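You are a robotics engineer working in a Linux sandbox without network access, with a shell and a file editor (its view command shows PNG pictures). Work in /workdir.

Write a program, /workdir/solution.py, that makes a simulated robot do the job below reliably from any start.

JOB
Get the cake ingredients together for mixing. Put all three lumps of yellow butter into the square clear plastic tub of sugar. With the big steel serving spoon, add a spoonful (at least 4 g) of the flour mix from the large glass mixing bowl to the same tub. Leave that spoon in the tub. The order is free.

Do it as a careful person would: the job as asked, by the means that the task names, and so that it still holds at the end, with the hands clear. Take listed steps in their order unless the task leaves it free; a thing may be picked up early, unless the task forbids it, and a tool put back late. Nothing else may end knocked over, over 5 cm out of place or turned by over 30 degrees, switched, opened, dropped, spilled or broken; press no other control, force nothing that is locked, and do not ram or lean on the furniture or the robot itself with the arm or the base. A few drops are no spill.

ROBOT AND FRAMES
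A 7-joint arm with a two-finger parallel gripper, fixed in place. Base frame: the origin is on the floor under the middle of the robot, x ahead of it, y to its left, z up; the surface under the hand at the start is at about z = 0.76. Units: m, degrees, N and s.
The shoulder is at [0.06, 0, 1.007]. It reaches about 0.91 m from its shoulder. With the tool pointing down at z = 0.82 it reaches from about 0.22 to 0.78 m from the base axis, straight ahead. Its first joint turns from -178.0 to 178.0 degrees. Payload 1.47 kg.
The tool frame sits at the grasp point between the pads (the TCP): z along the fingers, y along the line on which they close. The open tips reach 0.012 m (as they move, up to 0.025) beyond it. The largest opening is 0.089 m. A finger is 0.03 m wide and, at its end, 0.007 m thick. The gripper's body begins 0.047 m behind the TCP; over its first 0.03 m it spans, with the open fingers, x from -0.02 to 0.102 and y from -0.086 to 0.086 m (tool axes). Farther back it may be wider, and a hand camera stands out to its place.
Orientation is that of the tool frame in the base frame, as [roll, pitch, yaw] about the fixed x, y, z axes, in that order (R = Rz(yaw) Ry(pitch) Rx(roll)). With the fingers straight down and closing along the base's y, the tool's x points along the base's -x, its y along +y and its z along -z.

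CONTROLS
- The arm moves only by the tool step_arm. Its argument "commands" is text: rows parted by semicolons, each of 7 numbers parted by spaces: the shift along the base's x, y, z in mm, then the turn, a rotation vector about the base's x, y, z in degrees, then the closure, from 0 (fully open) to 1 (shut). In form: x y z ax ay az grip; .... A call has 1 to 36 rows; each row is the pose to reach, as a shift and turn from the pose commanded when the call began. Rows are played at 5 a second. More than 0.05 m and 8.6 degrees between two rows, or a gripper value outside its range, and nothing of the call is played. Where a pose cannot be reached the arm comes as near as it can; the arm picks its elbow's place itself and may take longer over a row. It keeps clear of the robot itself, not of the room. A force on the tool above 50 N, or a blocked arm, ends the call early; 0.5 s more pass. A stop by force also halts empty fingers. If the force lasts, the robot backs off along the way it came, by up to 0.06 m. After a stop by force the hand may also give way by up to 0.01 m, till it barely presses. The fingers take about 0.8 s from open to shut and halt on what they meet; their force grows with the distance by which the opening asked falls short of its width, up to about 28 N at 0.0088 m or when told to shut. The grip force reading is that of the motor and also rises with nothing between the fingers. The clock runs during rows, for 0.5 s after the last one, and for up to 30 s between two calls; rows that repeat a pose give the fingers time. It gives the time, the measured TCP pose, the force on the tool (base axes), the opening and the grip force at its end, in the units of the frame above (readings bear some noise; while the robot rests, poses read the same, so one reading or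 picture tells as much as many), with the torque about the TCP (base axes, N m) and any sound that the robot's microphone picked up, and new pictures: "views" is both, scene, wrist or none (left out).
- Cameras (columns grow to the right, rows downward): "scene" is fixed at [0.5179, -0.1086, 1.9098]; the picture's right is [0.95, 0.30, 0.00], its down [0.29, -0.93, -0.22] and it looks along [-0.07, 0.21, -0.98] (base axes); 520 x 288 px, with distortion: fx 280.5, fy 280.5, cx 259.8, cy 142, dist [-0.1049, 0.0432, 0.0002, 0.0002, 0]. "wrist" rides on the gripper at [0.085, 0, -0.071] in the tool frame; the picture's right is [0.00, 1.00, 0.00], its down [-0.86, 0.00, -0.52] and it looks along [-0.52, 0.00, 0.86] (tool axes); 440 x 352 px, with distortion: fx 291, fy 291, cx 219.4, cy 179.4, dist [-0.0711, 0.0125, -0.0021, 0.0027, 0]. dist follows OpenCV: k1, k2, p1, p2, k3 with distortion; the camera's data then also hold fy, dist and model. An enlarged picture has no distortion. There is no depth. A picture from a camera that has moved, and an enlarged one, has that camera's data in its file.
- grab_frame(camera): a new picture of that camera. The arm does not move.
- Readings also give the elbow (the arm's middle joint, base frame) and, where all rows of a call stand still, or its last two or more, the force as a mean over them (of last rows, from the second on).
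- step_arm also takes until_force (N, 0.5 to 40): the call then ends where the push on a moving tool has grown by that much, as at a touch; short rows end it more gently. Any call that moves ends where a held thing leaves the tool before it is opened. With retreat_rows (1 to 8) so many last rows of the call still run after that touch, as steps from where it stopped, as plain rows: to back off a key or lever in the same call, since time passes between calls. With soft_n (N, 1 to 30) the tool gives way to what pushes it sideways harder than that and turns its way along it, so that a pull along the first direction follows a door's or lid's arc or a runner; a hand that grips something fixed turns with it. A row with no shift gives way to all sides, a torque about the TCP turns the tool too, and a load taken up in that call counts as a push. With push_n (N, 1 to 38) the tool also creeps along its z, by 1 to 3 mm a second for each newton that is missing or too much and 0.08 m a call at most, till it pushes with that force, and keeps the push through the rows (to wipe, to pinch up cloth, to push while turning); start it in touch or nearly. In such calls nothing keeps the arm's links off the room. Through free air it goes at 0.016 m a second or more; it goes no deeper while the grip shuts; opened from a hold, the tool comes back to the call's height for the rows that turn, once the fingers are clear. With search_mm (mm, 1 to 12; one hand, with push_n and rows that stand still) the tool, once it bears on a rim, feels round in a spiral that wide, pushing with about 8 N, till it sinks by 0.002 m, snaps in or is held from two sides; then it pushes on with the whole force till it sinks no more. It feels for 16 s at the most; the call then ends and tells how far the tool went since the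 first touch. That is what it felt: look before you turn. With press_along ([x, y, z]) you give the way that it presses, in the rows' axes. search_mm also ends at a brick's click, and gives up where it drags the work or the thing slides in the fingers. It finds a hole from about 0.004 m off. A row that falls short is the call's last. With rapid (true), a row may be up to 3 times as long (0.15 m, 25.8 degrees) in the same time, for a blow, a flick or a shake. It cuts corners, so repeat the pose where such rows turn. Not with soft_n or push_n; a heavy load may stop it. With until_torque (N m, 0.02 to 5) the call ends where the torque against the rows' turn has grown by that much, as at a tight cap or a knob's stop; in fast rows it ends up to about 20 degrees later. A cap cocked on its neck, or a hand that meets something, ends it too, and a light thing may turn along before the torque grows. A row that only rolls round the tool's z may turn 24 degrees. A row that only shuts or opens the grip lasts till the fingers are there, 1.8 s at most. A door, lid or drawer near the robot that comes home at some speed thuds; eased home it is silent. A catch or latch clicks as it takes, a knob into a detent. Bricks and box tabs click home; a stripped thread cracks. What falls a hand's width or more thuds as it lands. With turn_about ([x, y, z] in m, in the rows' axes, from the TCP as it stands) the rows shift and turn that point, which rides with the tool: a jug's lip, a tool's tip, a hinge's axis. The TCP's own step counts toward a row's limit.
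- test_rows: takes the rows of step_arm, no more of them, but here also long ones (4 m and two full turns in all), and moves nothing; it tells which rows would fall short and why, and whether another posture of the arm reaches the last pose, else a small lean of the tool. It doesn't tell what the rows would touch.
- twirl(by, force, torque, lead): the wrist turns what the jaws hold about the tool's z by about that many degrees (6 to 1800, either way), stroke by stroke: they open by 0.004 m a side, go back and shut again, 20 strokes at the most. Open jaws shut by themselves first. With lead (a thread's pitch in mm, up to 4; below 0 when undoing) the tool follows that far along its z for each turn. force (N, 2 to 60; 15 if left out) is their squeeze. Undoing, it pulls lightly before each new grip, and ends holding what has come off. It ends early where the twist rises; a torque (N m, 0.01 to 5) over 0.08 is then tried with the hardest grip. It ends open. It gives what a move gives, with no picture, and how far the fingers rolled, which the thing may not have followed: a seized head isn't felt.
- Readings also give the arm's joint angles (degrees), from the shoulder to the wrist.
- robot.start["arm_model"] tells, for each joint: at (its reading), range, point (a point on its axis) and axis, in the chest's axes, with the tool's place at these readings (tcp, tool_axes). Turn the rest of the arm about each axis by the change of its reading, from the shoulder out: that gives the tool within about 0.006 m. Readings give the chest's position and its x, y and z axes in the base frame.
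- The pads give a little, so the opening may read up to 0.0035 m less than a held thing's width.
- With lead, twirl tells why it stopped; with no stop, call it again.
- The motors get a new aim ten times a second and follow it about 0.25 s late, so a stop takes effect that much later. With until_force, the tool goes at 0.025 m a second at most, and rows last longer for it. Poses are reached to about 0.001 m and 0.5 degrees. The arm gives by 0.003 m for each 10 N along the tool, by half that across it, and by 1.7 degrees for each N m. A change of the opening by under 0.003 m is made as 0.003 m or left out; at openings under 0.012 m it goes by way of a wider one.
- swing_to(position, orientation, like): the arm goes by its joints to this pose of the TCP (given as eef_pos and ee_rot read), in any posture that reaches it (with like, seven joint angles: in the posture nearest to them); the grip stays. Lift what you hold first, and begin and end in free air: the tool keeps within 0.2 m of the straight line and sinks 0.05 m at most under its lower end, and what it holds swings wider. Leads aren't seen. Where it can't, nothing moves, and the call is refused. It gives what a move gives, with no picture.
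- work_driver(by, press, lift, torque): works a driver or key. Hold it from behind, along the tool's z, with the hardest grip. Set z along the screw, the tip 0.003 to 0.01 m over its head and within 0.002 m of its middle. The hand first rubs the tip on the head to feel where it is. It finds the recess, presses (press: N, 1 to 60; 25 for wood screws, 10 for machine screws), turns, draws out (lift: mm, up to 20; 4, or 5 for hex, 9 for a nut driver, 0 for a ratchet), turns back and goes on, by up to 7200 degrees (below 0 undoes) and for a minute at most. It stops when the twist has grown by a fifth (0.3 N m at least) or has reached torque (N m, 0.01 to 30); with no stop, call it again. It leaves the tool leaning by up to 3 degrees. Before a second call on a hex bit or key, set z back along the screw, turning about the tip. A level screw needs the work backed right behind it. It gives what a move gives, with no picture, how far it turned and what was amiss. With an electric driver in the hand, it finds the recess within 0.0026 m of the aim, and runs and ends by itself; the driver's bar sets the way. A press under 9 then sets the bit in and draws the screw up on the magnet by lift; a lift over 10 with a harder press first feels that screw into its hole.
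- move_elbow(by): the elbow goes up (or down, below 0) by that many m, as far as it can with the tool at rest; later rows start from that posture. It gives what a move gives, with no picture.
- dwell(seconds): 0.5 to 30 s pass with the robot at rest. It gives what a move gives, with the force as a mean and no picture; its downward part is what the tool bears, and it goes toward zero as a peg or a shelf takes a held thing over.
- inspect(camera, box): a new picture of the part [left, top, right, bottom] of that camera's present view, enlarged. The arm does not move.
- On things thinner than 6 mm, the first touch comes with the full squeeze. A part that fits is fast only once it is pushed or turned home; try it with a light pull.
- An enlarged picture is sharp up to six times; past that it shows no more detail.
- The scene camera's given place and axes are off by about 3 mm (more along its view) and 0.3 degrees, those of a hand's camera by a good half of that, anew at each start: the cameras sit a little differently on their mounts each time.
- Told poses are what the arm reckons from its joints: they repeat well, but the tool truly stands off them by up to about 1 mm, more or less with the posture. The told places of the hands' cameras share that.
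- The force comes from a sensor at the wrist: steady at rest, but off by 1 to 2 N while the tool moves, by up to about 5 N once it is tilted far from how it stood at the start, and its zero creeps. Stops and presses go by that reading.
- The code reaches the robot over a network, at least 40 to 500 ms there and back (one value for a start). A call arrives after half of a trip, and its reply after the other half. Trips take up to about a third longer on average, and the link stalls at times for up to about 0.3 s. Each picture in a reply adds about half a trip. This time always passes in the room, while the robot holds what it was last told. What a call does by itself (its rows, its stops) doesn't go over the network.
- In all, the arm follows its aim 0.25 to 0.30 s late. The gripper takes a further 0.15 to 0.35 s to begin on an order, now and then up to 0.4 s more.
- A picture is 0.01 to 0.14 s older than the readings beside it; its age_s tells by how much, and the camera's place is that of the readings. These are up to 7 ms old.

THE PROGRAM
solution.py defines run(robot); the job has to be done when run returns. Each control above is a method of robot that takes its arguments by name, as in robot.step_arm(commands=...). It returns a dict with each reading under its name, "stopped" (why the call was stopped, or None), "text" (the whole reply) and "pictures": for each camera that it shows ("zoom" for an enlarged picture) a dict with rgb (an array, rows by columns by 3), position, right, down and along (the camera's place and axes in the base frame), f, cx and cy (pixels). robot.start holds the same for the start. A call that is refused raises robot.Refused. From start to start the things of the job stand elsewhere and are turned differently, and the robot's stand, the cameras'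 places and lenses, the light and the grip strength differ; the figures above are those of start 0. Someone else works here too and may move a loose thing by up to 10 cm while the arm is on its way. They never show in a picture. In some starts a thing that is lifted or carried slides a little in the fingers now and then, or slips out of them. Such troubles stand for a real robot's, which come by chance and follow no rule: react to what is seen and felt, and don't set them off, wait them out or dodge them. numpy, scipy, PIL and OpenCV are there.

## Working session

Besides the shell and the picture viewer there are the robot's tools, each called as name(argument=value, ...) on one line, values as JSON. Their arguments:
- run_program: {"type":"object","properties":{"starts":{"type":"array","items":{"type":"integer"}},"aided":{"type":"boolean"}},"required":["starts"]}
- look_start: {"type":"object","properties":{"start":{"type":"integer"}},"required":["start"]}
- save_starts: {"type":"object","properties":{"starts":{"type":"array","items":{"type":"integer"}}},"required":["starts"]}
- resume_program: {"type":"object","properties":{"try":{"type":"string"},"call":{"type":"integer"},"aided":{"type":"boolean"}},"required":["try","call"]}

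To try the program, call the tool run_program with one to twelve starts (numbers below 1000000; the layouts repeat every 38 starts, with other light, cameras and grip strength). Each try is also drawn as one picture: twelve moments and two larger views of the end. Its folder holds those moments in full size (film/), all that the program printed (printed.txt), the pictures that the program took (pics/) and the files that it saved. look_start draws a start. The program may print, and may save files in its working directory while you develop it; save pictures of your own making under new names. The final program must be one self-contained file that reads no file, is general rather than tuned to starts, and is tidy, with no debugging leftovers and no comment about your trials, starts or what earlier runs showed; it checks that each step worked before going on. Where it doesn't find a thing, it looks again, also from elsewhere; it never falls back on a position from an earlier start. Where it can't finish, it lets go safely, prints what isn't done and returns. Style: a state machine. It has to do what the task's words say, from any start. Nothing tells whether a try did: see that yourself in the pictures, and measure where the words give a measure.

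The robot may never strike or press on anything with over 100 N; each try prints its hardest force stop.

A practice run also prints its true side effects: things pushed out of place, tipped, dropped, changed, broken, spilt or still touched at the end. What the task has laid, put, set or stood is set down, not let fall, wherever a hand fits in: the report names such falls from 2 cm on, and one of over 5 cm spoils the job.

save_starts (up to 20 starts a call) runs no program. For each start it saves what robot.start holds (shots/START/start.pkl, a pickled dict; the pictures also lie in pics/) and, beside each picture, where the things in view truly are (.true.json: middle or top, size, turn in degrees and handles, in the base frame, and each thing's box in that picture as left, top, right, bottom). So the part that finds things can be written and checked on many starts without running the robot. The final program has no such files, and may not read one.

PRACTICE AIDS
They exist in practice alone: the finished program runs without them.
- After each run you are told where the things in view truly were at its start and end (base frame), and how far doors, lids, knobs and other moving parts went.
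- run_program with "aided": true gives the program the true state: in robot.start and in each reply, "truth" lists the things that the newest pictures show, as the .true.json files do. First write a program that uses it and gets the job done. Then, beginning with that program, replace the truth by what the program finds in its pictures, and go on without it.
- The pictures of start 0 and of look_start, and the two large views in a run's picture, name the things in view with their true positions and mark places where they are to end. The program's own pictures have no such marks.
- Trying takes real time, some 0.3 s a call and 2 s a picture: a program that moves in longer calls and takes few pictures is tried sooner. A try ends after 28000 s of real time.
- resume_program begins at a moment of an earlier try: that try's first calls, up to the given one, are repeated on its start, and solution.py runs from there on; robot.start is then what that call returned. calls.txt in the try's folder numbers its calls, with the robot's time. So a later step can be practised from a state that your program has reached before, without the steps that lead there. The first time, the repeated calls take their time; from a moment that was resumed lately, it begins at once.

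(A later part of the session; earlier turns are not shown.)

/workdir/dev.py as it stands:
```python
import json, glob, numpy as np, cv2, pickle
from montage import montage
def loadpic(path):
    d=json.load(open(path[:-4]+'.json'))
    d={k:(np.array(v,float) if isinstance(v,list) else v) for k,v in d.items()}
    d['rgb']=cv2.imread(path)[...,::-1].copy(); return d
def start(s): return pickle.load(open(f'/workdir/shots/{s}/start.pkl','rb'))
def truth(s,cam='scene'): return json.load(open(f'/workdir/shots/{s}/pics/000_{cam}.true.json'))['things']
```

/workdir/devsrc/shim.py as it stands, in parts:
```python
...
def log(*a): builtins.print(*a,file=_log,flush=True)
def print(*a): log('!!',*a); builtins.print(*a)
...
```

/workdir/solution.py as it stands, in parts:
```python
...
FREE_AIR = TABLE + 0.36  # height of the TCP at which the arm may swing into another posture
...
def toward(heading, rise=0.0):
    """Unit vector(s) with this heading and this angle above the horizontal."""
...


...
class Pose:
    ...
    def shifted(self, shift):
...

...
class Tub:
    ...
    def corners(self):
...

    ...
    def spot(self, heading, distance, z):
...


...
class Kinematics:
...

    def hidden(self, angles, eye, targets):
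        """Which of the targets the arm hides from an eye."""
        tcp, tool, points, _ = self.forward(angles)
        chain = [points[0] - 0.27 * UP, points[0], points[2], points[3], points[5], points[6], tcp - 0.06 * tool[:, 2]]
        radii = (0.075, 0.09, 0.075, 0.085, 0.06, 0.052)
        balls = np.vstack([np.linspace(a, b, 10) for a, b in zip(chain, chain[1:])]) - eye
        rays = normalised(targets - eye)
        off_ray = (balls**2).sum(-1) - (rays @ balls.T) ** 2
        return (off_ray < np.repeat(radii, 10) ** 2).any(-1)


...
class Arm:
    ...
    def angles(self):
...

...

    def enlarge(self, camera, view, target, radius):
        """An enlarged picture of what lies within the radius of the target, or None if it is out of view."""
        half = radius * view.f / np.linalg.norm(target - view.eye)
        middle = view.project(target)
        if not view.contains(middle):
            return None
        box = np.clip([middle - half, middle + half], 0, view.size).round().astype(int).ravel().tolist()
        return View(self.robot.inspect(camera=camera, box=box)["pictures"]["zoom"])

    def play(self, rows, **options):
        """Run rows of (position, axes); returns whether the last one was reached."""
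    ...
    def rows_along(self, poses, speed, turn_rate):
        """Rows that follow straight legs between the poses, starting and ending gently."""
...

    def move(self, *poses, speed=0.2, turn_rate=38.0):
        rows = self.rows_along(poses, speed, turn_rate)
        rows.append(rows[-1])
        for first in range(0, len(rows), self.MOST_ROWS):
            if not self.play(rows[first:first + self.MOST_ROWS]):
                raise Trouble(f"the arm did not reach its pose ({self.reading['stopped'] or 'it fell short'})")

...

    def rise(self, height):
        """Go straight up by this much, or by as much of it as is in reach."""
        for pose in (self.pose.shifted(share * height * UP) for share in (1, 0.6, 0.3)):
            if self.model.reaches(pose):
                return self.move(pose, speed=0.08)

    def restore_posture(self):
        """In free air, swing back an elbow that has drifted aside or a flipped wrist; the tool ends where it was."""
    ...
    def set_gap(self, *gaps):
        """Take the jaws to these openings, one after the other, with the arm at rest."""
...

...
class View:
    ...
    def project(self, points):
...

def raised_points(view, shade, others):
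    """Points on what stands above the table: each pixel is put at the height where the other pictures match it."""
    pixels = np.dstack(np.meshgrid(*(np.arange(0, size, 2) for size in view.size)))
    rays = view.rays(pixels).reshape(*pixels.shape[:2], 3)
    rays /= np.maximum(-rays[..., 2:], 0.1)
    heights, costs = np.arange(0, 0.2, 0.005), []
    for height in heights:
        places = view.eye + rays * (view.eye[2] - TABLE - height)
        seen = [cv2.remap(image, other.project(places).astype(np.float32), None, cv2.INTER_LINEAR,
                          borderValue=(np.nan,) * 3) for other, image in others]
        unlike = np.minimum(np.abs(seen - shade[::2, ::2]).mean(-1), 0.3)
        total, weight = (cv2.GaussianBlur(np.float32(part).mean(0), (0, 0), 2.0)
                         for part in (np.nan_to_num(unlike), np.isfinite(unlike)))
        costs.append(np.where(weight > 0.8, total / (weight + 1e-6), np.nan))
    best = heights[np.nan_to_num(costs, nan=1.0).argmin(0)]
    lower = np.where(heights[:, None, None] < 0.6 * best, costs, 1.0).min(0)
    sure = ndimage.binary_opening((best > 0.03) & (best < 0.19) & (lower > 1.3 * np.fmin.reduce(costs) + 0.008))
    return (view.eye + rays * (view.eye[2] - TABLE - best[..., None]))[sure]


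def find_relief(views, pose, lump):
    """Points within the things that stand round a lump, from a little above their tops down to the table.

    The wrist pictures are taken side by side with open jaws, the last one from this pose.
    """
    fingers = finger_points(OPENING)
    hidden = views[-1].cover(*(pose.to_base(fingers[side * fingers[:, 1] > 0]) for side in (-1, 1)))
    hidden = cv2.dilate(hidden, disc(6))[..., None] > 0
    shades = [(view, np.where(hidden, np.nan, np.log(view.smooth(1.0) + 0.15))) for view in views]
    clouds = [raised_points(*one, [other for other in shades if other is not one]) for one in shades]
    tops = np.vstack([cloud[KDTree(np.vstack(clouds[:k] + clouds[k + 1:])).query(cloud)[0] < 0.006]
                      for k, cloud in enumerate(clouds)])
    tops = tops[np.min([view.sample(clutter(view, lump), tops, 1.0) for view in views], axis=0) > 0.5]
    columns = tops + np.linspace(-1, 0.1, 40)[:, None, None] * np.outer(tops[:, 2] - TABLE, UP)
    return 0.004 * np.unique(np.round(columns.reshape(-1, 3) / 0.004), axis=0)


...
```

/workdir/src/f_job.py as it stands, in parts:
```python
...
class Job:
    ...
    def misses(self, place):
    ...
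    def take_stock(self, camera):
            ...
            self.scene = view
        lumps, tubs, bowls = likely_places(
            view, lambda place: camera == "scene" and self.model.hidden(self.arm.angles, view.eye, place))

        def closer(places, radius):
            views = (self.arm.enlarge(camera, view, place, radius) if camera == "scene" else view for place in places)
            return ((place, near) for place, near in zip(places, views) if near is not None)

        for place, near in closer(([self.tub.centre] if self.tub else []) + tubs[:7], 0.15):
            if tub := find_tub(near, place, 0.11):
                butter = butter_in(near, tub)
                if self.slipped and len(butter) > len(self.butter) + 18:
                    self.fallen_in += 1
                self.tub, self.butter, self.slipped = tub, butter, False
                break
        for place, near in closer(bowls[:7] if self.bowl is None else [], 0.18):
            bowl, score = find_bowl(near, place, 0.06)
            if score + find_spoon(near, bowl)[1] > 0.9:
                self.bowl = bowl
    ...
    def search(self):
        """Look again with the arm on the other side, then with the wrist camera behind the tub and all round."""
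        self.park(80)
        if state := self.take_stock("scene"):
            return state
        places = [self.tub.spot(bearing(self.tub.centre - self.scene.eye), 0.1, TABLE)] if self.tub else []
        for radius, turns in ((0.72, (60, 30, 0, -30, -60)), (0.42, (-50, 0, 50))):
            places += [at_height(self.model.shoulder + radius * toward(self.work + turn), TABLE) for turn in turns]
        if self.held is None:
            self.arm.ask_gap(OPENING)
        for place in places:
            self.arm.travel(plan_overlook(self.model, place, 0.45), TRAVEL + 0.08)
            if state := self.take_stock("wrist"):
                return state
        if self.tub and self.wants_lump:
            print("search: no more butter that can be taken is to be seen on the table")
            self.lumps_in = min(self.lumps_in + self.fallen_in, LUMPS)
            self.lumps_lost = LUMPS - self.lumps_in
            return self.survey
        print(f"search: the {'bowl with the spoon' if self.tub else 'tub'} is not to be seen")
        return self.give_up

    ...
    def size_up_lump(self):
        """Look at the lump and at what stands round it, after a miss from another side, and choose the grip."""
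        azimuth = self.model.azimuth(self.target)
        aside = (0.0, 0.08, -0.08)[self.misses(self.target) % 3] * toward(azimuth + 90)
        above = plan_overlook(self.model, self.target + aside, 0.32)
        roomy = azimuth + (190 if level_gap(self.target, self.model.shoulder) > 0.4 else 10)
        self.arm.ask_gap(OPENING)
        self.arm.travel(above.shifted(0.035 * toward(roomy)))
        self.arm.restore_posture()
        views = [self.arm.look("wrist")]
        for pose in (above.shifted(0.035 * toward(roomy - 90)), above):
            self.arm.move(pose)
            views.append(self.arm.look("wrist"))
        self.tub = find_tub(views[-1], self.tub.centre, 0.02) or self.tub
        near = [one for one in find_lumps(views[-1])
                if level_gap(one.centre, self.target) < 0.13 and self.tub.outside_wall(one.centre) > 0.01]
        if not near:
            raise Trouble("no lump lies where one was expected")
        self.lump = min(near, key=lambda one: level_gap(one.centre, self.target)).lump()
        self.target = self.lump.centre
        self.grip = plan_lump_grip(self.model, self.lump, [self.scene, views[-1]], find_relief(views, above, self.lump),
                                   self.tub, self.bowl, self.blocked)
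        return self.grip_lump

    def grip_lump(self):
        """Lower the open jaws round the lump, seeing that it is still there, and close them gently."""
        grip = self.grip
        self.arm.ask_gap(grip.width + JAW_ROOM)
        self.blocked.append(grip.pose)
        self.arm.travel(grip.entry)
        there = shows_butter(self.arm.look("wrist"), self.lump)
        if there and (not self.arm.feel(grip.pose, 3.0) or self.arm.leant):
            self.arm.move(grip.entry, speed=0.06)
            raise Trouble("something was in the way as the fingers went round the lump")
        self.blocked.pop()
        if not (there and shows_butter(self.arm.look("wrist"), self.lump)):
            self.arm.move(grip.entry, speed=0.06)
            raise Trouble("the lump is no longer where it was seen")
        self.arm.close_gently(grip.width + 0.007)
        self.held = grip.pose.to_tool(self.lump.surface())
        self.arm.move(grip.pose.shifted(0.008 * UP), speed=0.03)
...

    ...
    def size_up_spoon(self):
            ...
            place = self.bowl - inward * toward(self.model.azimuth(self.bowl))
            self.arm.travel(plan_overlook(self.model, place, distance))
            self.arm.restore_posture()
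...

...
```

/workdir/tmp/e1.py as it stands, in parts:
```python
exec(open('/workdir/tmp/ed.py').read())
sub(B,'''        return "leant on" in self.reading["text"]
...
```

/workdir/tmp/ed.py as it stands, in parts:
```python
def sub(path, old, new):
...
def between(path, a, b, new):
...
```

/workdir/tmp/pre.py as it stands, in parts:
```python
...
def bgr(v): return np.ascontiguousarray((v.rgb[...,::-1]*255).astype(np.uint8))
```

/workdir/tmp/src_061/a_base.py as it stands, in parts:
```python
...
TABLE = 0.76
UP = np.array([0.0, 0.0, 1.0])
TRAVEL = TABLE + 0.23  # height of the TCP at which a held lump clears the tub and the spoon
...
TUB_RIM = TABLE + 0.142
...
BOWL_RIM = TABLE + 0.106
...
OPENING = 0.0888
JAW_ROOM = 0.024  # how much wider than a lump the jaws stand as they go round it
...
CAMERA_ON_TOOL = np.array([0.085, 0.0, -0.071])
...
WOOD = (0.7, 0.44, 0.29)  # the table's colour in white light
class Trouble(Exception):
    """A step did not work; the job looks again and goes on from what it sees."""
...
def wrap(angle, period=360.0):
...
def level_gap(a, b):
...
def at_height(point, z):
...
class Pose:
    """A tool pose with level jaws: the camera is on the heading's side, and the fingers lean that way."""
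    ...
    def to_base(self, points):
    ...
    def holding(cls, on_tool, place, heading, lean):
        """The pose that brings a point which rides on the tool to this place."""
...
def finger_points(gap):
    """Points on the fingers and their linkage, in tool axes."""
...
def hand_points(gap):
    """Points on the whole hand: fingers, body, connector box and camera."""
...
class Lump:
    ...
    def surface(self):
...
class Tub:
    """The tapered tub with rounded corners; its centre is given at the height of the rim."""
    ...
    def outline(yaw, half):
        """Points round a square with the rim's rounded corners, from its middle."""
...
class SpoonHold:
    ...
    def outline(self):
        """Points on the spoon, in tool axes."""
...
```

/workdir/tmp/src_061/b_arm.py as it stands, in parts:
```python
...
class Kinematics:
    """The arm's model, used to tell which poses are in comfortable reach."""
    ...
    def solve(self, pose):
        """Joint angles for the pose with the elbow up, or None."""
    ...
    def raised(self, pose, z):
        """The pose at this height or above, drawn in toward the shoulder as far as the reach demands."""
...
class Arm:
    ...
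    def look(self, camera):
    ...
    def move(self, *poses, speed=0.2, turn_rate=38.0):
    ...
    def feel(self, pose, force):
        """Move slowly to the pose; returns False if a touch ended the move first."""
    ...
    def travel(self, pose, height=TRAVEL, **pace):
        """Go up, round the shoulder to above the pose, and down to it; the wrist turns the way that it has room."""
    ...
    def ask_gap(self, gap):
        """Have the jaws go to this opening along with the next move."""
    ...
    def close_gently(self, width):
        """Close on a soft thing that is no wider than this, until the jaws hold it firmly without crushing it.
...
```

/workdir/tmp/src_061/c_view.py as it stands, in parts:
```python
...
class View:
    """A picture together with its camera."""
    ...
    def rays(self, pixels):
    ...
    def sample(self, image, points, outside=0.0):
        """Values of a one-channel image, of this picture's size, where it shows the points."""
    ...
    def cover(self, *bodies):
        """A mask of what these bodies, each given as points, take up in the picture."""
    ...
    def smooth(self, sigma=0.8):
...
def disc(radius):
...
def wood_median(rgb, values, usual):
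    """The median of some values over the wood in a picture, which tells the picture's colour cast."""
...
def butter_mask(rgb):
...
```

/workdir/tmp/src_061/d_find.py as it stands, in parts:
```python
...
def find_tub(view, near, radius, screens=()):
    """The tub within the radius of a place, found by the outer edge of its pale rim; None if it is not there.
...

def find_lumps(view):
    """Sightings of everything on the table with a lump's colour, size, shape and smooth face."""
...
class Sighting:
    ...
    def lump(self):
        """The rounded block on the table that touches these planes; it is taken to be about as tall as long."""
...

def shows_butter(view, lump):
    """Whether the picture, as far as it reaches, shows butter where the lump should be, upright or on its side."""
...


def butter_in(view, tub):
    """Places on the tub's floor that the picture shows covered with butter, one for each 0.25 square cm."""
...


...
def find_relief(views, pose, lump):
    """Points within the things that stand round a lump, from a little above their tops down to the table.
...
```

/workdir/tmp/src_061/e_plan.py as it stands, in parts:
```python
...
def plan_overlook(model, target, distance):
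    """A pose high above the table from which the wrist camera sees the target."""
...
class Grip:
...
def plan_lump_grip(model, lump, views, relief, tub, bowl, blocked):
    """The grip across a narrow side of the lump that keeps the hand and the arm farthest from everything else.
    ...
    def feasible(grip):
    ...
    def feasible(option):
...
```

```bash
cd /workdir; python - <<'E'
exec(open('tmp/ed.py').read())
sub(D,'''def find_lumps(view):''','''def is_hollow(view, tub):
    """Whether the rim is paler than what lies within it, as that of a solid thing of this shape is not."""
    blue = np.log(view.smooth()[..., 2] + 0.1)
    rim, within = (view.sample(blue, tub.centre - 0.005 * UP + Tub.outline(tub.yaw, half), np.nan)
                   for half in (0.0627, 0.046))
    return np.nan_to_num(np.tanh((rim - within) / 0.3)).mean() > 0.15


def find_lumps(view):''')
between(D,'def shows_butter(','def butter_in(','''def shows_lump_gone(view, lump):
    """Whether the picture shows anything but butter or deep shade where the lump should be, upright or on its side."""
    rgb = view.smooth()
    shade = rgb[..., 0] < 0.8 * wood_median(rgb, rgb[..., 0], WOOD[0])
    core = at_height(lump.centre, TABLE + 0.018) + [0.5, 0.5, 0.3] * (lump.surface() - lump.centre)
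    return view.sample((butter_mask(rgb) | shade).astype(np.float32), core, 1.0).mean() < 0.7


''')
sub(J,'''        for place, near in closer(([self.tub.centre] if self.tub else []) + tubs[:7], 0.15):
            if tub := find_tub(near, place, 0.11):
''','''        if self.tub:
            tubs = [self.tub.centre] + [place for place in tubs if level_gap(place, self.tub.centre) < 0.16]
        for place, near in closer(tubs[:7], 0.15):
            if (tub := find_tub(near, place, 0.11)) and is_hollow(near, tub):
''')
between(J,'    def grip_lump(self):','        self.arm.close_gently(','''    def lump_is_gone(self):
        """Look for the lump from close by, unless it has been found at this same place again and again."""
        return self.misses(self.lump.centre) < 2 and shows_lump_gone(self.arm.look("wrist"), self.lump)

    def grip_lump(self):
        """Lower the open jaws round the lump, seeing that it is still there, and close them gently."""
        grip = self.grip
        self.arm.ask_gap(grip.width + JAW_ROOM)
        self.blocked.append(grip.pose)
        way_in = [self.model.raised(grip.entry, TRAVEL)]
        self.arm.travel(way_in[0])
        for pose in (grip.entry, grip.pose):
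            if not self.arm.feel(pose, 3.0) or self.arm.leant:
                self.arm.move(*reversed(way_in), speed=0.08)
                raise Trouble("something was in the way as the hand went down to the lump")
            if self.lump_is_gone():
                self.arm.move(*reversed(way_in), speed=0.08)
                raise Trouble("the lump is no longer where it was seen")
            way_in.append(pose)
        self.blocked.pop()
''')
E
sed -n '/def lump_is_gone/,/return self.carry_lump/p' src/f_job.py
python - <<'E'
exec(open('/workdir/tmp/pre.py').read())
d='/workdir/runs/061_start234/pics/'
ims=[cv2.resize(cv2.imread(d+n+'_wrist.png'),None,fx=1.5,fy=1.5) for n in ('085','089','132','136')]
cv2.imwrite('/workdir/tmp/m.png',np.vstack([np.hstack(ims[:2]),np.hstack(ims[2:])]))
E
```

```text
    def lump_is_gone(self):
        """Look for the lump from close by, unless it has been found at this same place again and again."""
        return self.misses(self.lump.centre) < 2 and shows_lump_gone(self.arm.look("wrist"), self.lump)

    def grip_lump(self):
        """Lower the open jaws round the lump, seeing that it is still there, and close them gently."""
        grip = self.grip
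        self.arm.ask_gap(grip.width + JAW_ROOM)
        self.blocked.append(grip.pose)
        way_in = [self.model.raised(grip.entry, TRAVEL)]
        self.arm.travel(way_in[0])
        for pose in (grip.entry, grip.pose):
            if not self.arm.feel(pose, 3.0) or self.arm.leant:
                self.arm.move(*reversed(way_in), speed=0.08)
                raise Trouble("something was in the way as the hand went down to the lump")
            if self.lump_is_gone():
                self.arm.move(*reversed(way_in), speed=0.08)
                raise Trouble("the lump is no longer where it was seen")
            way_in.append(pose)
        self.blocked.pop()
        self.arm.close_gently(grip.width + 0.007)
        self.held = grip.pose.to_tool(self.lump.surface())
        self.arm.move(grip.pose.shifted(0.008 * UP), speed=0.03)
        self.keep_lump()
        self.arm.move(grip.entry, speed=0.08)
        return self.carry_lump
```

View /workdir/tmp/m.png

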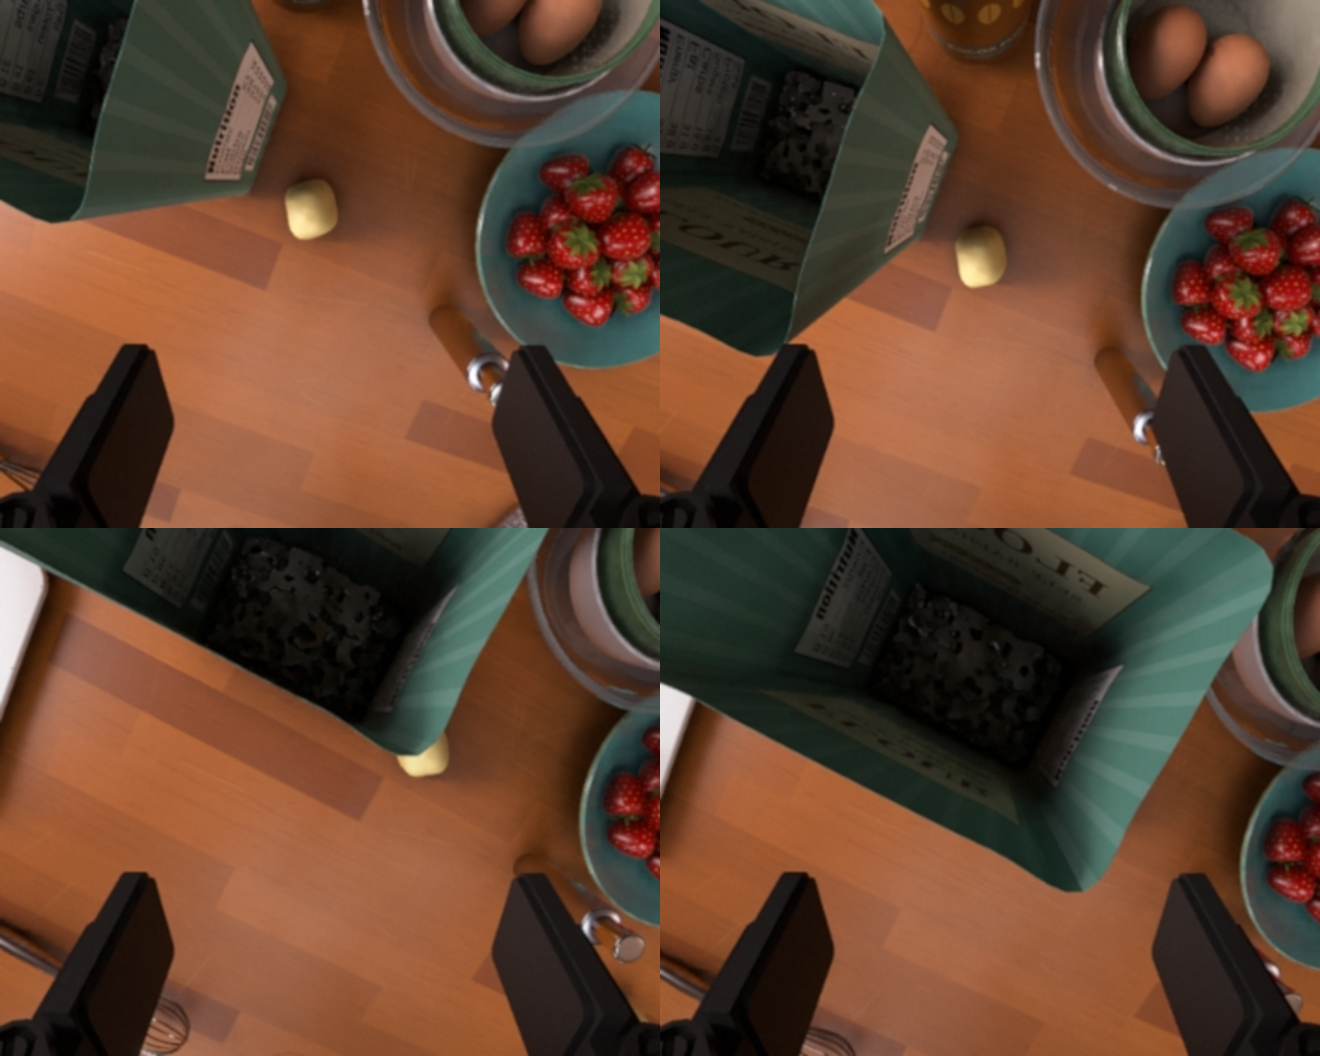

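```bash
cd /workdir; cat > tmp/t_bag.py <<'E'
exec(open('/workdir/tmp/pre.py').read())
d='/workdir/runs/061_start234/pics/'
A=np.zeros((3,3)); b=np.zeros(3)
for n,px in (('085',(37,148)),('089',(70,237)),('132',(280,151)),('136',(277,241))):
    v=View(loadpic(d+n+'_wrist.png')); r=v.rays(np.array(px,float))[0]; M=np.eye(3)-np.outer(r,r); A+=M; b+=M@v.eye; print(v.eye)
p=np.linalg.solve(A,b); print(p,p[2]-TABLE)
def V(n): return View(loadpic(d+n+'.png'))
model=Kinematics(start(6))
views=[V(n+'_wrist') for n in ('085','087','089')]
scene=V('079_scene')
tub=Tub(np.array([0.532,-0.023,TUB_RIM]),-18); bowl=np.array([0.654,-0.267,BOWL_RIM])
v=views[-1]
L=min(find_lumps(v),key=lambda o:level_gap(o.centre,[0.763,0.285])).lump(); print(L,tub)
above=plan_overlook(model,L.centre,0.32)
above=Pose.holding(CAMERA_ON_TOOL,v.eye,above.heading,above.lean); print(above)
rel=find_relief(views,above,L)
_c=cheapest
def cheapest(options,feasible,what):
    options=sorted(options,key=lambda p:p[0]); k=0; seen=[]
    for c,g in options:
        if feasible(g):
            key=(round(g.pose.lean),round(g.pose.heading/30))
            if key in seen: continue
            seen.append(key)
            cam=g.pose.to_base(CAMERA_ON_TOOL)
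            print('%.1f'%c,g.pose.p,'h %.0f l %.0f'%(wrap(g.pose.heading),g.pose.lean),'w %.3f'%g.width,'entry',g.entry.p-g.pose.p,'cam',cam); k+=1
            if k>9: break
    return _c(options,feasible,what)
g=plan_lump_grip(model,L,[scene,v],rel,tub,bowl,[])
ims=[bgr(x) for x in views]
top=np.zeros((352,440,3),np.uint8); c=L.centre
def px(p): return (int(220-(p[1]-c[1])*800),int(176-(p[0]-c[0])*800))
for q in rel[np.argsort(rel[:,2])]:
    h=(q[2]-TABLE)/0.2; cv2.circle(top,px(q),2,(int(255*(1-min(h,1))),100,int(255*min(h,1))),-1)
cv2.circle(top,(220,176),18,(0,255,255),1); cv2.circle(top,px(p),5,(0,255,0),1)
for q in g.pose.to_base(hand_points(g.width+JAW_ROOM)): cv2.circle(top,px(q),1,(255,255,255),-1)
cv2.imwrite('tmp/m.png',np.vstack([np.hstack(ims[:2]),np.hstack([ims[2],top])]))
print(V('092_wrist').eye,V('180_wrist').eye,V('182_wrist').eye)
E
python tmp/t_bag.py
```

```text
[0.787 0.278 1.106]
[0.817 0.298 1.106]
[0.755 0.359 1.106]
[0.784 0.377 1.106]
[0.755 0.337 1.003] 0.24275660999616688
Lump(centre=array([0.764, 0.285, 0.783]), yaw=np.float64(113.20190136915859), half=(np.float64(0.0185064997545622), np.float64(0.021670582598832262), np.float64(0.023404229206738843))) Tub(centre=array([ 0.532, -0.023,  0.902]), yaw=-18)
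Pose(p=array([0.766, 0.278, 1.01 ]), heading=22.035734172772152, lean=20)
7.5 [0.764 0.285 0.794] h 68 l 45 w 0.044 entry [0.    0.    0.055] cam [0.768 0.294 0.904]
9.3 [0.764 0.285 0.792] h 68 l 55 w 0.044 entry [0.    0.    0.055] cam [0.761 0.276 0.902]
10.8 [0.764 0.285 0.794] h -127 l -30 w 0.042 entry [0.    0.    0.055] cam [0.699 0.198 0.813]
13.2 [0.75  0.279 0.792] h 22 l 58 w 0.037 entry [0.    0.    0.055] cam [0.736 0.274 0.902]
16.2 [0.764 0.285 0.793] h -127 l -15 w 0.042 entry [0.    0.    0.055] cam [0.704 0.205 0.839]
23.9 [0.764 0.285 0.794] h 23 l 25 w 0.037 entry [0.    0.    0.055] cam [0.808 0.304 0.895]
24.4 [0.764 0.285 0.794] h 23 l 45 w 0.037 entry [0.    0.    0.055] cam [0.773 0.289 0.904]
25.9 [0.764 0.285 0.793] h 23 l 15 w 0.037 entry [0.    0.    0.055] cam [0.823 0.31  0.884]
26.0 [0.764 0.285 0.794] h 68 l 25 w 0.044 entry [0.    0.    0.055] cam [0.782 0.329 0.894]
26.2 [0.764 0.285 0.792] h 23 l 55 w 0.037 entry [0.    0.    0.055] cam [0.756 0.281 0.903]
[0.768 0.294 0.959] [0.739 0.266 0.956] [0.739 0.267 0.901]
```

View /workdir/tmp/m.png

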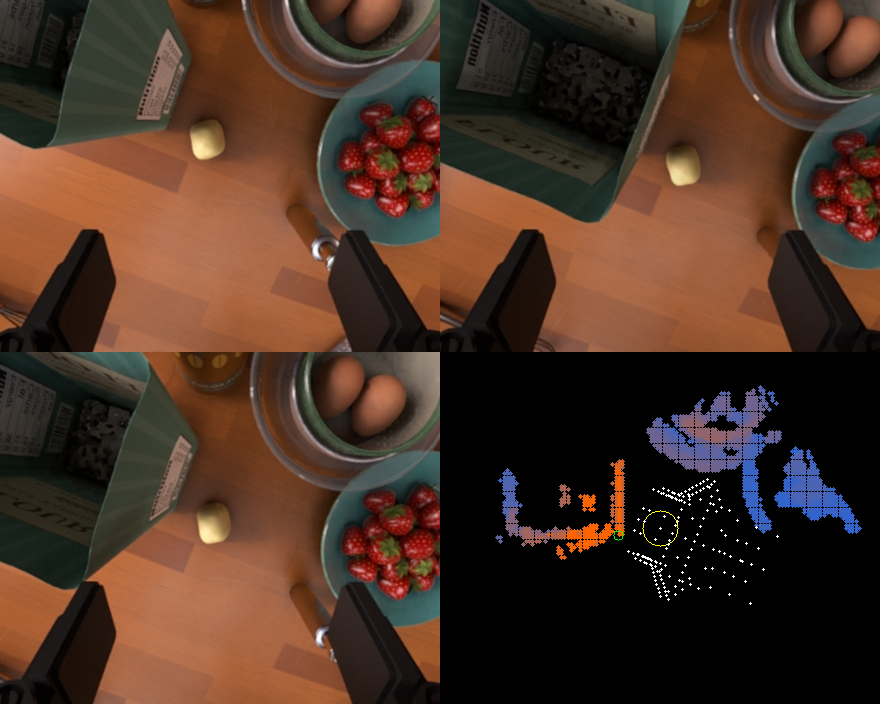

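```bash
cd /workdir; grep -n "TRAVEL\|\.feel(" src/*.py; cat > tmp/t_cov.py <<'E'
exec(open('/workdir/tmp/pre.py').read())
v=View(loadpic('/workdir/runs/061_start234/pics/089_wrist.png'))
pose=Pose(np.array([0.766, 0.278, 1.01 ]),22.035,20)
def cov(g):
    f=finger_points(g)
    return cv2.dilate(v.cover(*(pose.to_base(f[s*f[:,1]>0]) for s in (-1,1))),disc(6))>0
ims=[]
for g in (0.0,0.013,0.02):
    im=bgr(v).astype(float); a,b=cov(OPENING),cov(g); im[a,0]+=100; im[b,1]+=100; im[a&b,2]=255; ims.append(np.clip(im,0,255).astype(np.uint8))
cv2.imwrite('tmp/m.png',np.hstack(ims))
E
python tmp/t_cov.py
```

```text
src/a_base.py:25:TRAVEL = TABLE + 0.23  # height of the TCP at which a held lump clears the tub and the spoon
src/b_arm.py:176:    def travel(self, pose, height=TRAVEL, **pace):
src/e_plan.py:16:    return cheapest(enumerate(model.raised(pose, TRAVEL + 0.02) for pose in poses), model.reaches, "look there")
src/e_plan.py:106:        high = Pose.holding(held.mean(0), tub.spot(heading, distance, TRAVEL), heading, lean)
src/f_job.py:64:        self.arm.travel(Pose(place, azimuth, 10), TRAVEL + 0.04)
src/f_job.py:130:            self.arm.travel(plan_overlook(self.model, place, 0.45), TRAVEL + 0.08)
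src/f_job.py:176:        way_in = [self.model.raised(grip.entry, TRAVEL)]
src/f_job.py:179:            if not self.arm.feel(pose, 3.0) or self.arm.leant:
src/f_job.py:208:        self.arm.travel(self.model.raised(self.release_pose(self.tub.corners()), TRAVEL))
src/f_job.py:218:        self.arm.feel(release, 2.5)
src/f_job.py:223:        self.arm.move(above, self.model.raised(above, TRAVEL), speed=0.08)
src/f_job.py:252:        if not self.arm.feel(pose, 3.0):
src/f_job.py:342:        if not self.arm.feel(deep, 4.0):
src/f_job.py:344:            self.arm.feel(replace(leaning, p=at_height(leaning.p, self.arm.pose.p[2] - 0.01)), 4.0)
src/f_job.py:345:        self.arm.feel(leaning, 4.0)
src/f_job.py:363:        self.arm.feel(rest, 1.5)
src/f_job.py:364:        self.arm.feel(plan_spoon_lean(self.tub, self.hold, self.arm.pose), 1.5)
src/f_job.py:373:            self.arm.travel(plan_overlook(self.model, place, distance), TRAVEL + 0.08)
src/f_job.py:402:        if self.arm.pose.p[2] < TRAVEL:
src/f_job.py:410:            self.arm.feel(self.grip.pose, 2.5)
```

View /workdir/tmp/m.png

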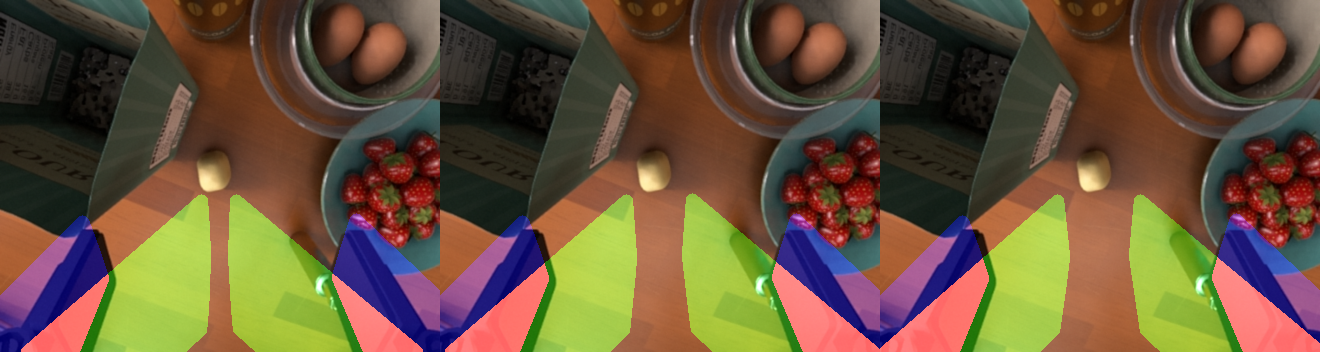

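```bash
cd /workdir; cat > tmp/t_cov.py <<'E'
exec(open('/workdir/tmp/pre.py').read())
d='/workdir/runs/061_start234/pics/'
a=cv2.imread(d+'089_wrist.png'); b=cv2.imread(d+'405_wrist.png')
d2=sorted(glob.glob('/workdir/runs/061_start235/pics/*wrist.png'))
c=cv2.imread(d2[0]); e=cv2.imread(d2[-4])
cv2.imwrite('tmp/m.png',np.vstack([np.hstack([a,b,np.maximum(a,b)]),np.hstack([c,e,np.maximum(c,e)])]))
E
python tmp/t_cov.py
```

```text
(no output)
```

View /workdir/tmp/m.png

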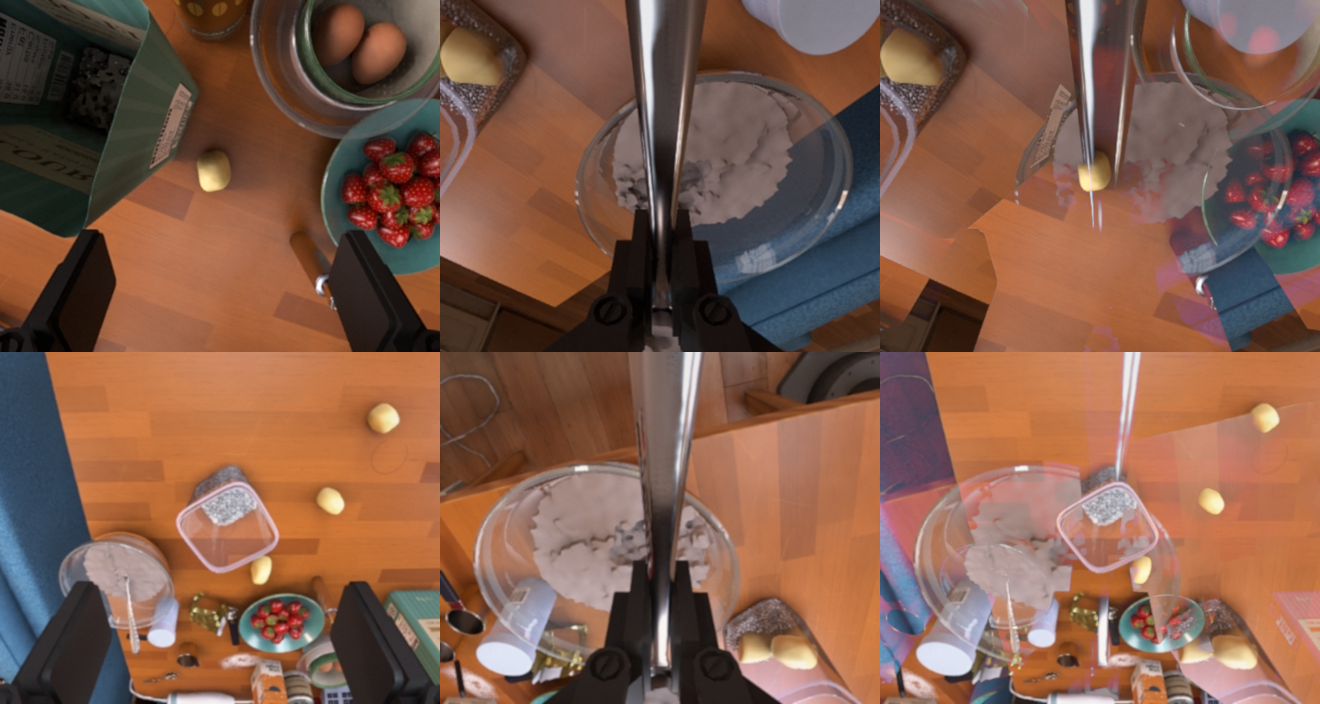

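```bash
cd /workdir; python - <<'E'
exec(open('tmp/ed.py').read())
sub(A,'''TRAVEL = TABLE + 0.23  # height of the TCP at which a held lump clears the tub and the spoon
''','''HOVER = TABLE + 0.23  # height of the TCP at which a held lump clears the tub and the spoon
TRAVEL = TABLE + 0.29  # and at which it clears the tallest things on the table
''')
sub(B,'''    def hidden(self, angles, eye, targets):''','''    def ascent(self, pose, z):
        """Poses that lead from this one up to the height, as straight as the reach allows."""
        return [self.raised(pose, one) for one in (*np.arange(pose.p[2] + 0.05, z - 0.01, 0.05), z)]

    def hidden(self, angles, eye, targets):''')
sub(B,'''    def enlarge(self, camera, view, target, radius):''','''    def look_past_fingers(self):
        """A wrist picture without the fingers: its middle is taken with open jaws, and its sides with shut ones."""
        parts = []
        for gap in sorted((OPENING, 0.0), key=lambda one: abs(one - self.asked)):
            self.set_gap(gap)
            view = self.look("wrist")
            aside = np.abs(np.arange(view.size[0]) - view.matrix[0, 2])[:, None] / view.f
            parts.append(view.rgb * (aside < 0.37 if gap else aside > 0.32))
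        view.rgb = np.maximum(*parts)
        return view

    def enlarge(self, camera, view, target, radius):''')
between(B,'    def move(self, *poses','    def rise(','''    def play_all(self, rows, **options):
        return all(self.play(rows[first:first + self.MOST_ROWS], **options)
                   for first in range(0, len(rows), self.MOST_ROWS))

    def move(self, *poses, speed=0.2, turn_rate=38.0):
        rows = self.rows_along(poses, speed, turn_rate)
        if not self.play_all(rows + rows[-1:]):
            raise Trouble(f"the arm did not reach its pose ({self.reading['stopped'] or 'it fell short'})")

    def feel(self, *poses, force):
        """Move slowly through the poses; returns False if a touch ended the move first."""
        return self.play_all(self.rows_along(poses, 0.04, 20.0), until_force=force)

    def travel(self, pose, height=TRAVEL):
        """Go up, round the shoulder to above the pose, and down to it; the wrist turns the way that it has room."""
        if self.flipped:
            self.move(*self.model.ascent(self.pose, FREE_AIR))
            self.restore_posture()
        up, down = self.model.ascent(self.pose, height), self.model.ascent(pose, height)[::-1]
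        polar = []
        for end, turned in ((up[-1], -self.angles[6]), (down[0], 0.0)):
            azimuth = self.model.azimuth(end.p)
            polar.append([azimuth, level_gap(end.p, self.model.shoulder), end.p[2],
                          turned + wrap(end.heading - azimuth - turned), end.lean])
        arc = [Pose(at_height(self.model.shoulder + radius * toward(azimuth), z), azimuth + turn, lean)
               for azimuth, radius, z, turn, lean in np.linspace(*polar, 9)[1:-1]]
        self.move(*up, *(self.model.raised(one, TABLE) for one in arc), *down, pose)

''')
sub(P,'model.raised(pose, TRAVEL + 0.02)','model.raised(pose, TRAVEL)')
sub(P,'tub.spot(heading, distance, TRAVEL)','tub.spot(heading, distance, HOVER)')
sub(J,'Pose(place, azimuth, 10), TRAVEL + 0.04)','Pose(place, azimuth, 10))')
sub(J,'plan_overlook(self.model, place, 0.45), TRAVEL + 0.08)','plan_overlook(self.model, place, 0.45))')
sub(J,'plan_overlook(self.model, place, distance), TRAVEL + 0.08)','plan_overlook(self.model, place, distance))')
sub(J,'self.tub.corners()), TRAVEL))','self.tub.corners()), HOVER))')
sub(J,'self.model.raised(above, TRAVEL)','self.model.raised(above, HOVER)')
sub(J,'self.arm.pose.p[2] < TRAVEL','self.arm.pose.p[2] < HOVER')
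import re
s=open(J).read(); s=re.sub(r'(\.feel\(.*), (\d\.\d)\)',r'\1, force=\2)',s); open(J,'w').write(s)
between(J,'        way_in = [self.model','        self.blocked.pop()','''        way = [*self.model.ascent(grip.entry, TRAVEL)[::-1], grip.entry]
        self.arm.travel(way[0])
        for leg in (way[1:], [grip.pose]):
            free = self.arm.feel(*leg, force=3.0) and not self.arm.leant
            if not free or self.lump_is_gone():
                self.arm.move(*(pose for pose in way[::-1] if pose.p[2] > self.arm.pose.p[2]), speed=0.08)
                raise Trouble("the lump is no longer where it was seen" if free else "something was in the hand's way")
''')
sub(J,'self.target + aside, 0.32)','self.target + aside, 0.37)')
sub(J,'''        self.arm.ask_gap(OPENING)
        self.arm.travel(above.shifted(0.035 * toward(roomy)))
        self.arm.restore_posture()
        views = [self.arm.look("wrist")]
        for pose in (above.shifted(0.035 * toward(roomy - 90)), above):
            self.arm.move(pose)
            views.append(self.arm.look("wrist"))
''','''        self.arm.travel(above.shifted(0.035 * toward(roomy)))
        self.arm.restore_posture()
        views = [self.arm.look_past_fingers()]
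        for pose in (above.shifted(0.035 * toward(roomy - 90)), above):
            self.arm.move(pose)
            views.append(self.arm.look_past_fingers())
''')
sub(J,'find_relief(views, above, self.lump)','find_relief(views, self.lump)')
between(D,'def raised_points(','    clouds = [','''def raised_points(view, shade, others):
    """Points on what stands above the table: each pixel is put at the height where the other pictures match it."""
    pixels = np.dstack(np.meshgrid(*(np.arange(0, size, 2) for size in view.size)))
    rays = view.rays(pixels).reshape(*pixels.shape[:2], 3)
    rays /= np.maximum(-rays[..., 2:], 0.1)
    heights, costs = np.arange(0, 0.268, 0.005), []
    for height in heights:
        places = view.eye + rays * (view.eye[2] - TABLE - height)
        seen = [cv2.remap(image, other.project(places).astype(np.float32), None, cv2.INTER_LINEAR,
                          borderValue=(np.nan,) * 3) for other, image in others]
        unlike = np.minimum(np.abs(seen - shade[::2, ::2]).mean(-1), 0.3)
        total, weight = (cv2.GaussianBlur(np.float32(part).mean(0), (0, 0), 2.0)
                         for part in (np.nan_to_num(unlike), np.isfinite(unlike)))
        costs.append(np.where(weight > 0.8, total / (weight + 1e-6), np.nan))
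    best = heights[np.nan_to_num(costs, nan=1.0).argmin(0)]
    lower = np.where(heights[:, None, None] < 0.6 * best, costs, 1.0).min(0)
    sure = ndimage.binary_opening((best > 0.03) & (best < 0.258) & (lower > 1.3 * np.fmin.reduce(costs) + 0.008))
    return (view.eye + rays * (view.eye[2] - TABLE - best[..., None]))[sure]


def find_relief(views, lump):
    """From pictures taken side by side, points within what stands round a lump, from above its top to the table."""
    shades = [(view, np.log(view.smooth(1.0) + 0.15)) for view in views]
''')
E
grep -n "\.feel(" src/f_job.py; sed -n '/def size_up_lump/,/def keep_lump/p' src/f_job.py; cat build.sh; cat > devsrc/save_views.py <<'E'
import pickle
_find_relief=find_relief; _ALL=[]
def find_relief(views,lump):
    t=_time.process_time(); r=_find_relief(views,lump)
    _ALL.append(dict(views=[{**v.__dict__,'rgb':(v.rgb*255).round().astype(np.uint8)} for v in views],lump=lump.__dict__,relief=r))
    pickle.dump(_ALL,open('views.pkl','wb')); log('relief',len(r),'cpu %.1f'%(_time.process_time()-t))
    return r
E
./build.sh devsrc/shim.py devsrc/save_views.py; python -c "import ast;ast.parse(open('solution.py').read())"
```

```text
178:            free = self.arm.feel(*leg, force=3.0) and not self.arm.leant
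214:        self.arm.feel(release, force=2.5)
248:        if not self.arm.feel(pose, force=3.0):
338:        if not self.arm.feel(deep, force=4.0):
340:            self.arm.feel(replace(leaning, p=at_height(leaning.p, self.arm.pose.p[2] - 0.01)), force=4.0)
341:        self.arm.feel(leaning, force=4.0)
359:        self.arm.feel(rest, force=1.5)
360:        self.arm.feel(plan_spoon_lean(self.tub, self.hold, self.arm.pose), force=1.5)
406:            self.arm.feel(self.grip.pose, force=2.5)
    def size_up_lump(self):
        """Look at the lump and at what stands round it, after a miss from another side, and choose the grip."""
        azimuth = self.model.azimuth(self.target)
        aside = (0.0, 0.08, -0.08)[self.misses(self.target) % 3] * toward(azimuth + 90)
        above = plan_overlook(self.model, self.target + aside, 0.37)
        roomy = azimuth + (190 if level_gap(self.target, self.model.shoulder) > 0.4 else 10)
        self.arm.travel(above.shifted(0.035 * toward(roomy)))
        self.arm.restore_posture()
        views = [self.arm.look_past_fingers()]
        for pose in (above.shifted(0.035 * toward(roomy - 90)), above):
            self.arm.move(pose)
            views.append(self.arm.look_past_fingers())
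        self.tub = find_tub(views[-1], self.tub.centre, 0.02) or self.tub
        near = [one for one in find_lumps(views[-1])
                if level_gap(one.centre, self.target) < 0.13 and self.tub.outside_wall(one.centre) > 0.01]
        if not near:
            raise Trouble("no lump lies where one was expected")
        self.lump = min(near, key=lambda one: level_gap(one.centre, self.target)).lump()
        self.target = self.lump.centre
        self.grip = plan_lump_grip(self.model, self.lump, [self.scene, views[-1]], find_relief(views, self.lump),
                                   self.tub, self.bowl, self.blocked)
        return self.grip_lump

    def lump_is_gone(self):
        """Look for the lump from close by, unless it has been found at this same place again and again."""
        return self.misses(self.lump.centre) < 2 and shows_lump_gone(self.arm.look("wrist"), self.lump)

    def grip_lump(self):
        """Lower the open jaws round the lump, seeing that it is still there, and close them gently."""
        grip = self.grip
        self.arm.ask_gap(grip.width + JAW_ROOM)
        self.blocked.append(grip.pose)
        way = [*self.model.ascent(grip.entry, TRAVEL)[::-1], grip.entry]
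        self.arm.travel(way[0])
        for leg in (way[1:], [grip.pose]):
            free = self.arm.feel(*leg, force=3.0) and not self.arm.leant
            if not free or self.lump_is_gone():
                self.arm.move(*(pose for pose in way[::-1] if pose.p[2] > self.arm.pose.p[2]), speed=0.08)
                raise Trouble("the lump is no longer where it was seen" if free else "something was in the hand's way")
        self.blocked.pop()
        self.arm.close_gently(grip.width + 0.007)
        self.held = grip.pose.to_tool(self.lump.surface())
        self.arm.move(grip.pose.shifted(0.008 * UP), speed=0.03)
        self.keep_lump()
        self.arm.move(grip.entry, speed=0.08)
        return self.carry_lump

    def keep_lump(self):
#!/bin/bash
# build.sh [dev files...]: core pieces, then any dev pieces
cd /workdir
cat src/*.py "$@" | python3 -c "import sys; print(sys.stdin.read().rstrip())" > solution.py
python3 -m py_compile solution.py && wc -l solution.py
1738 solution.py
```

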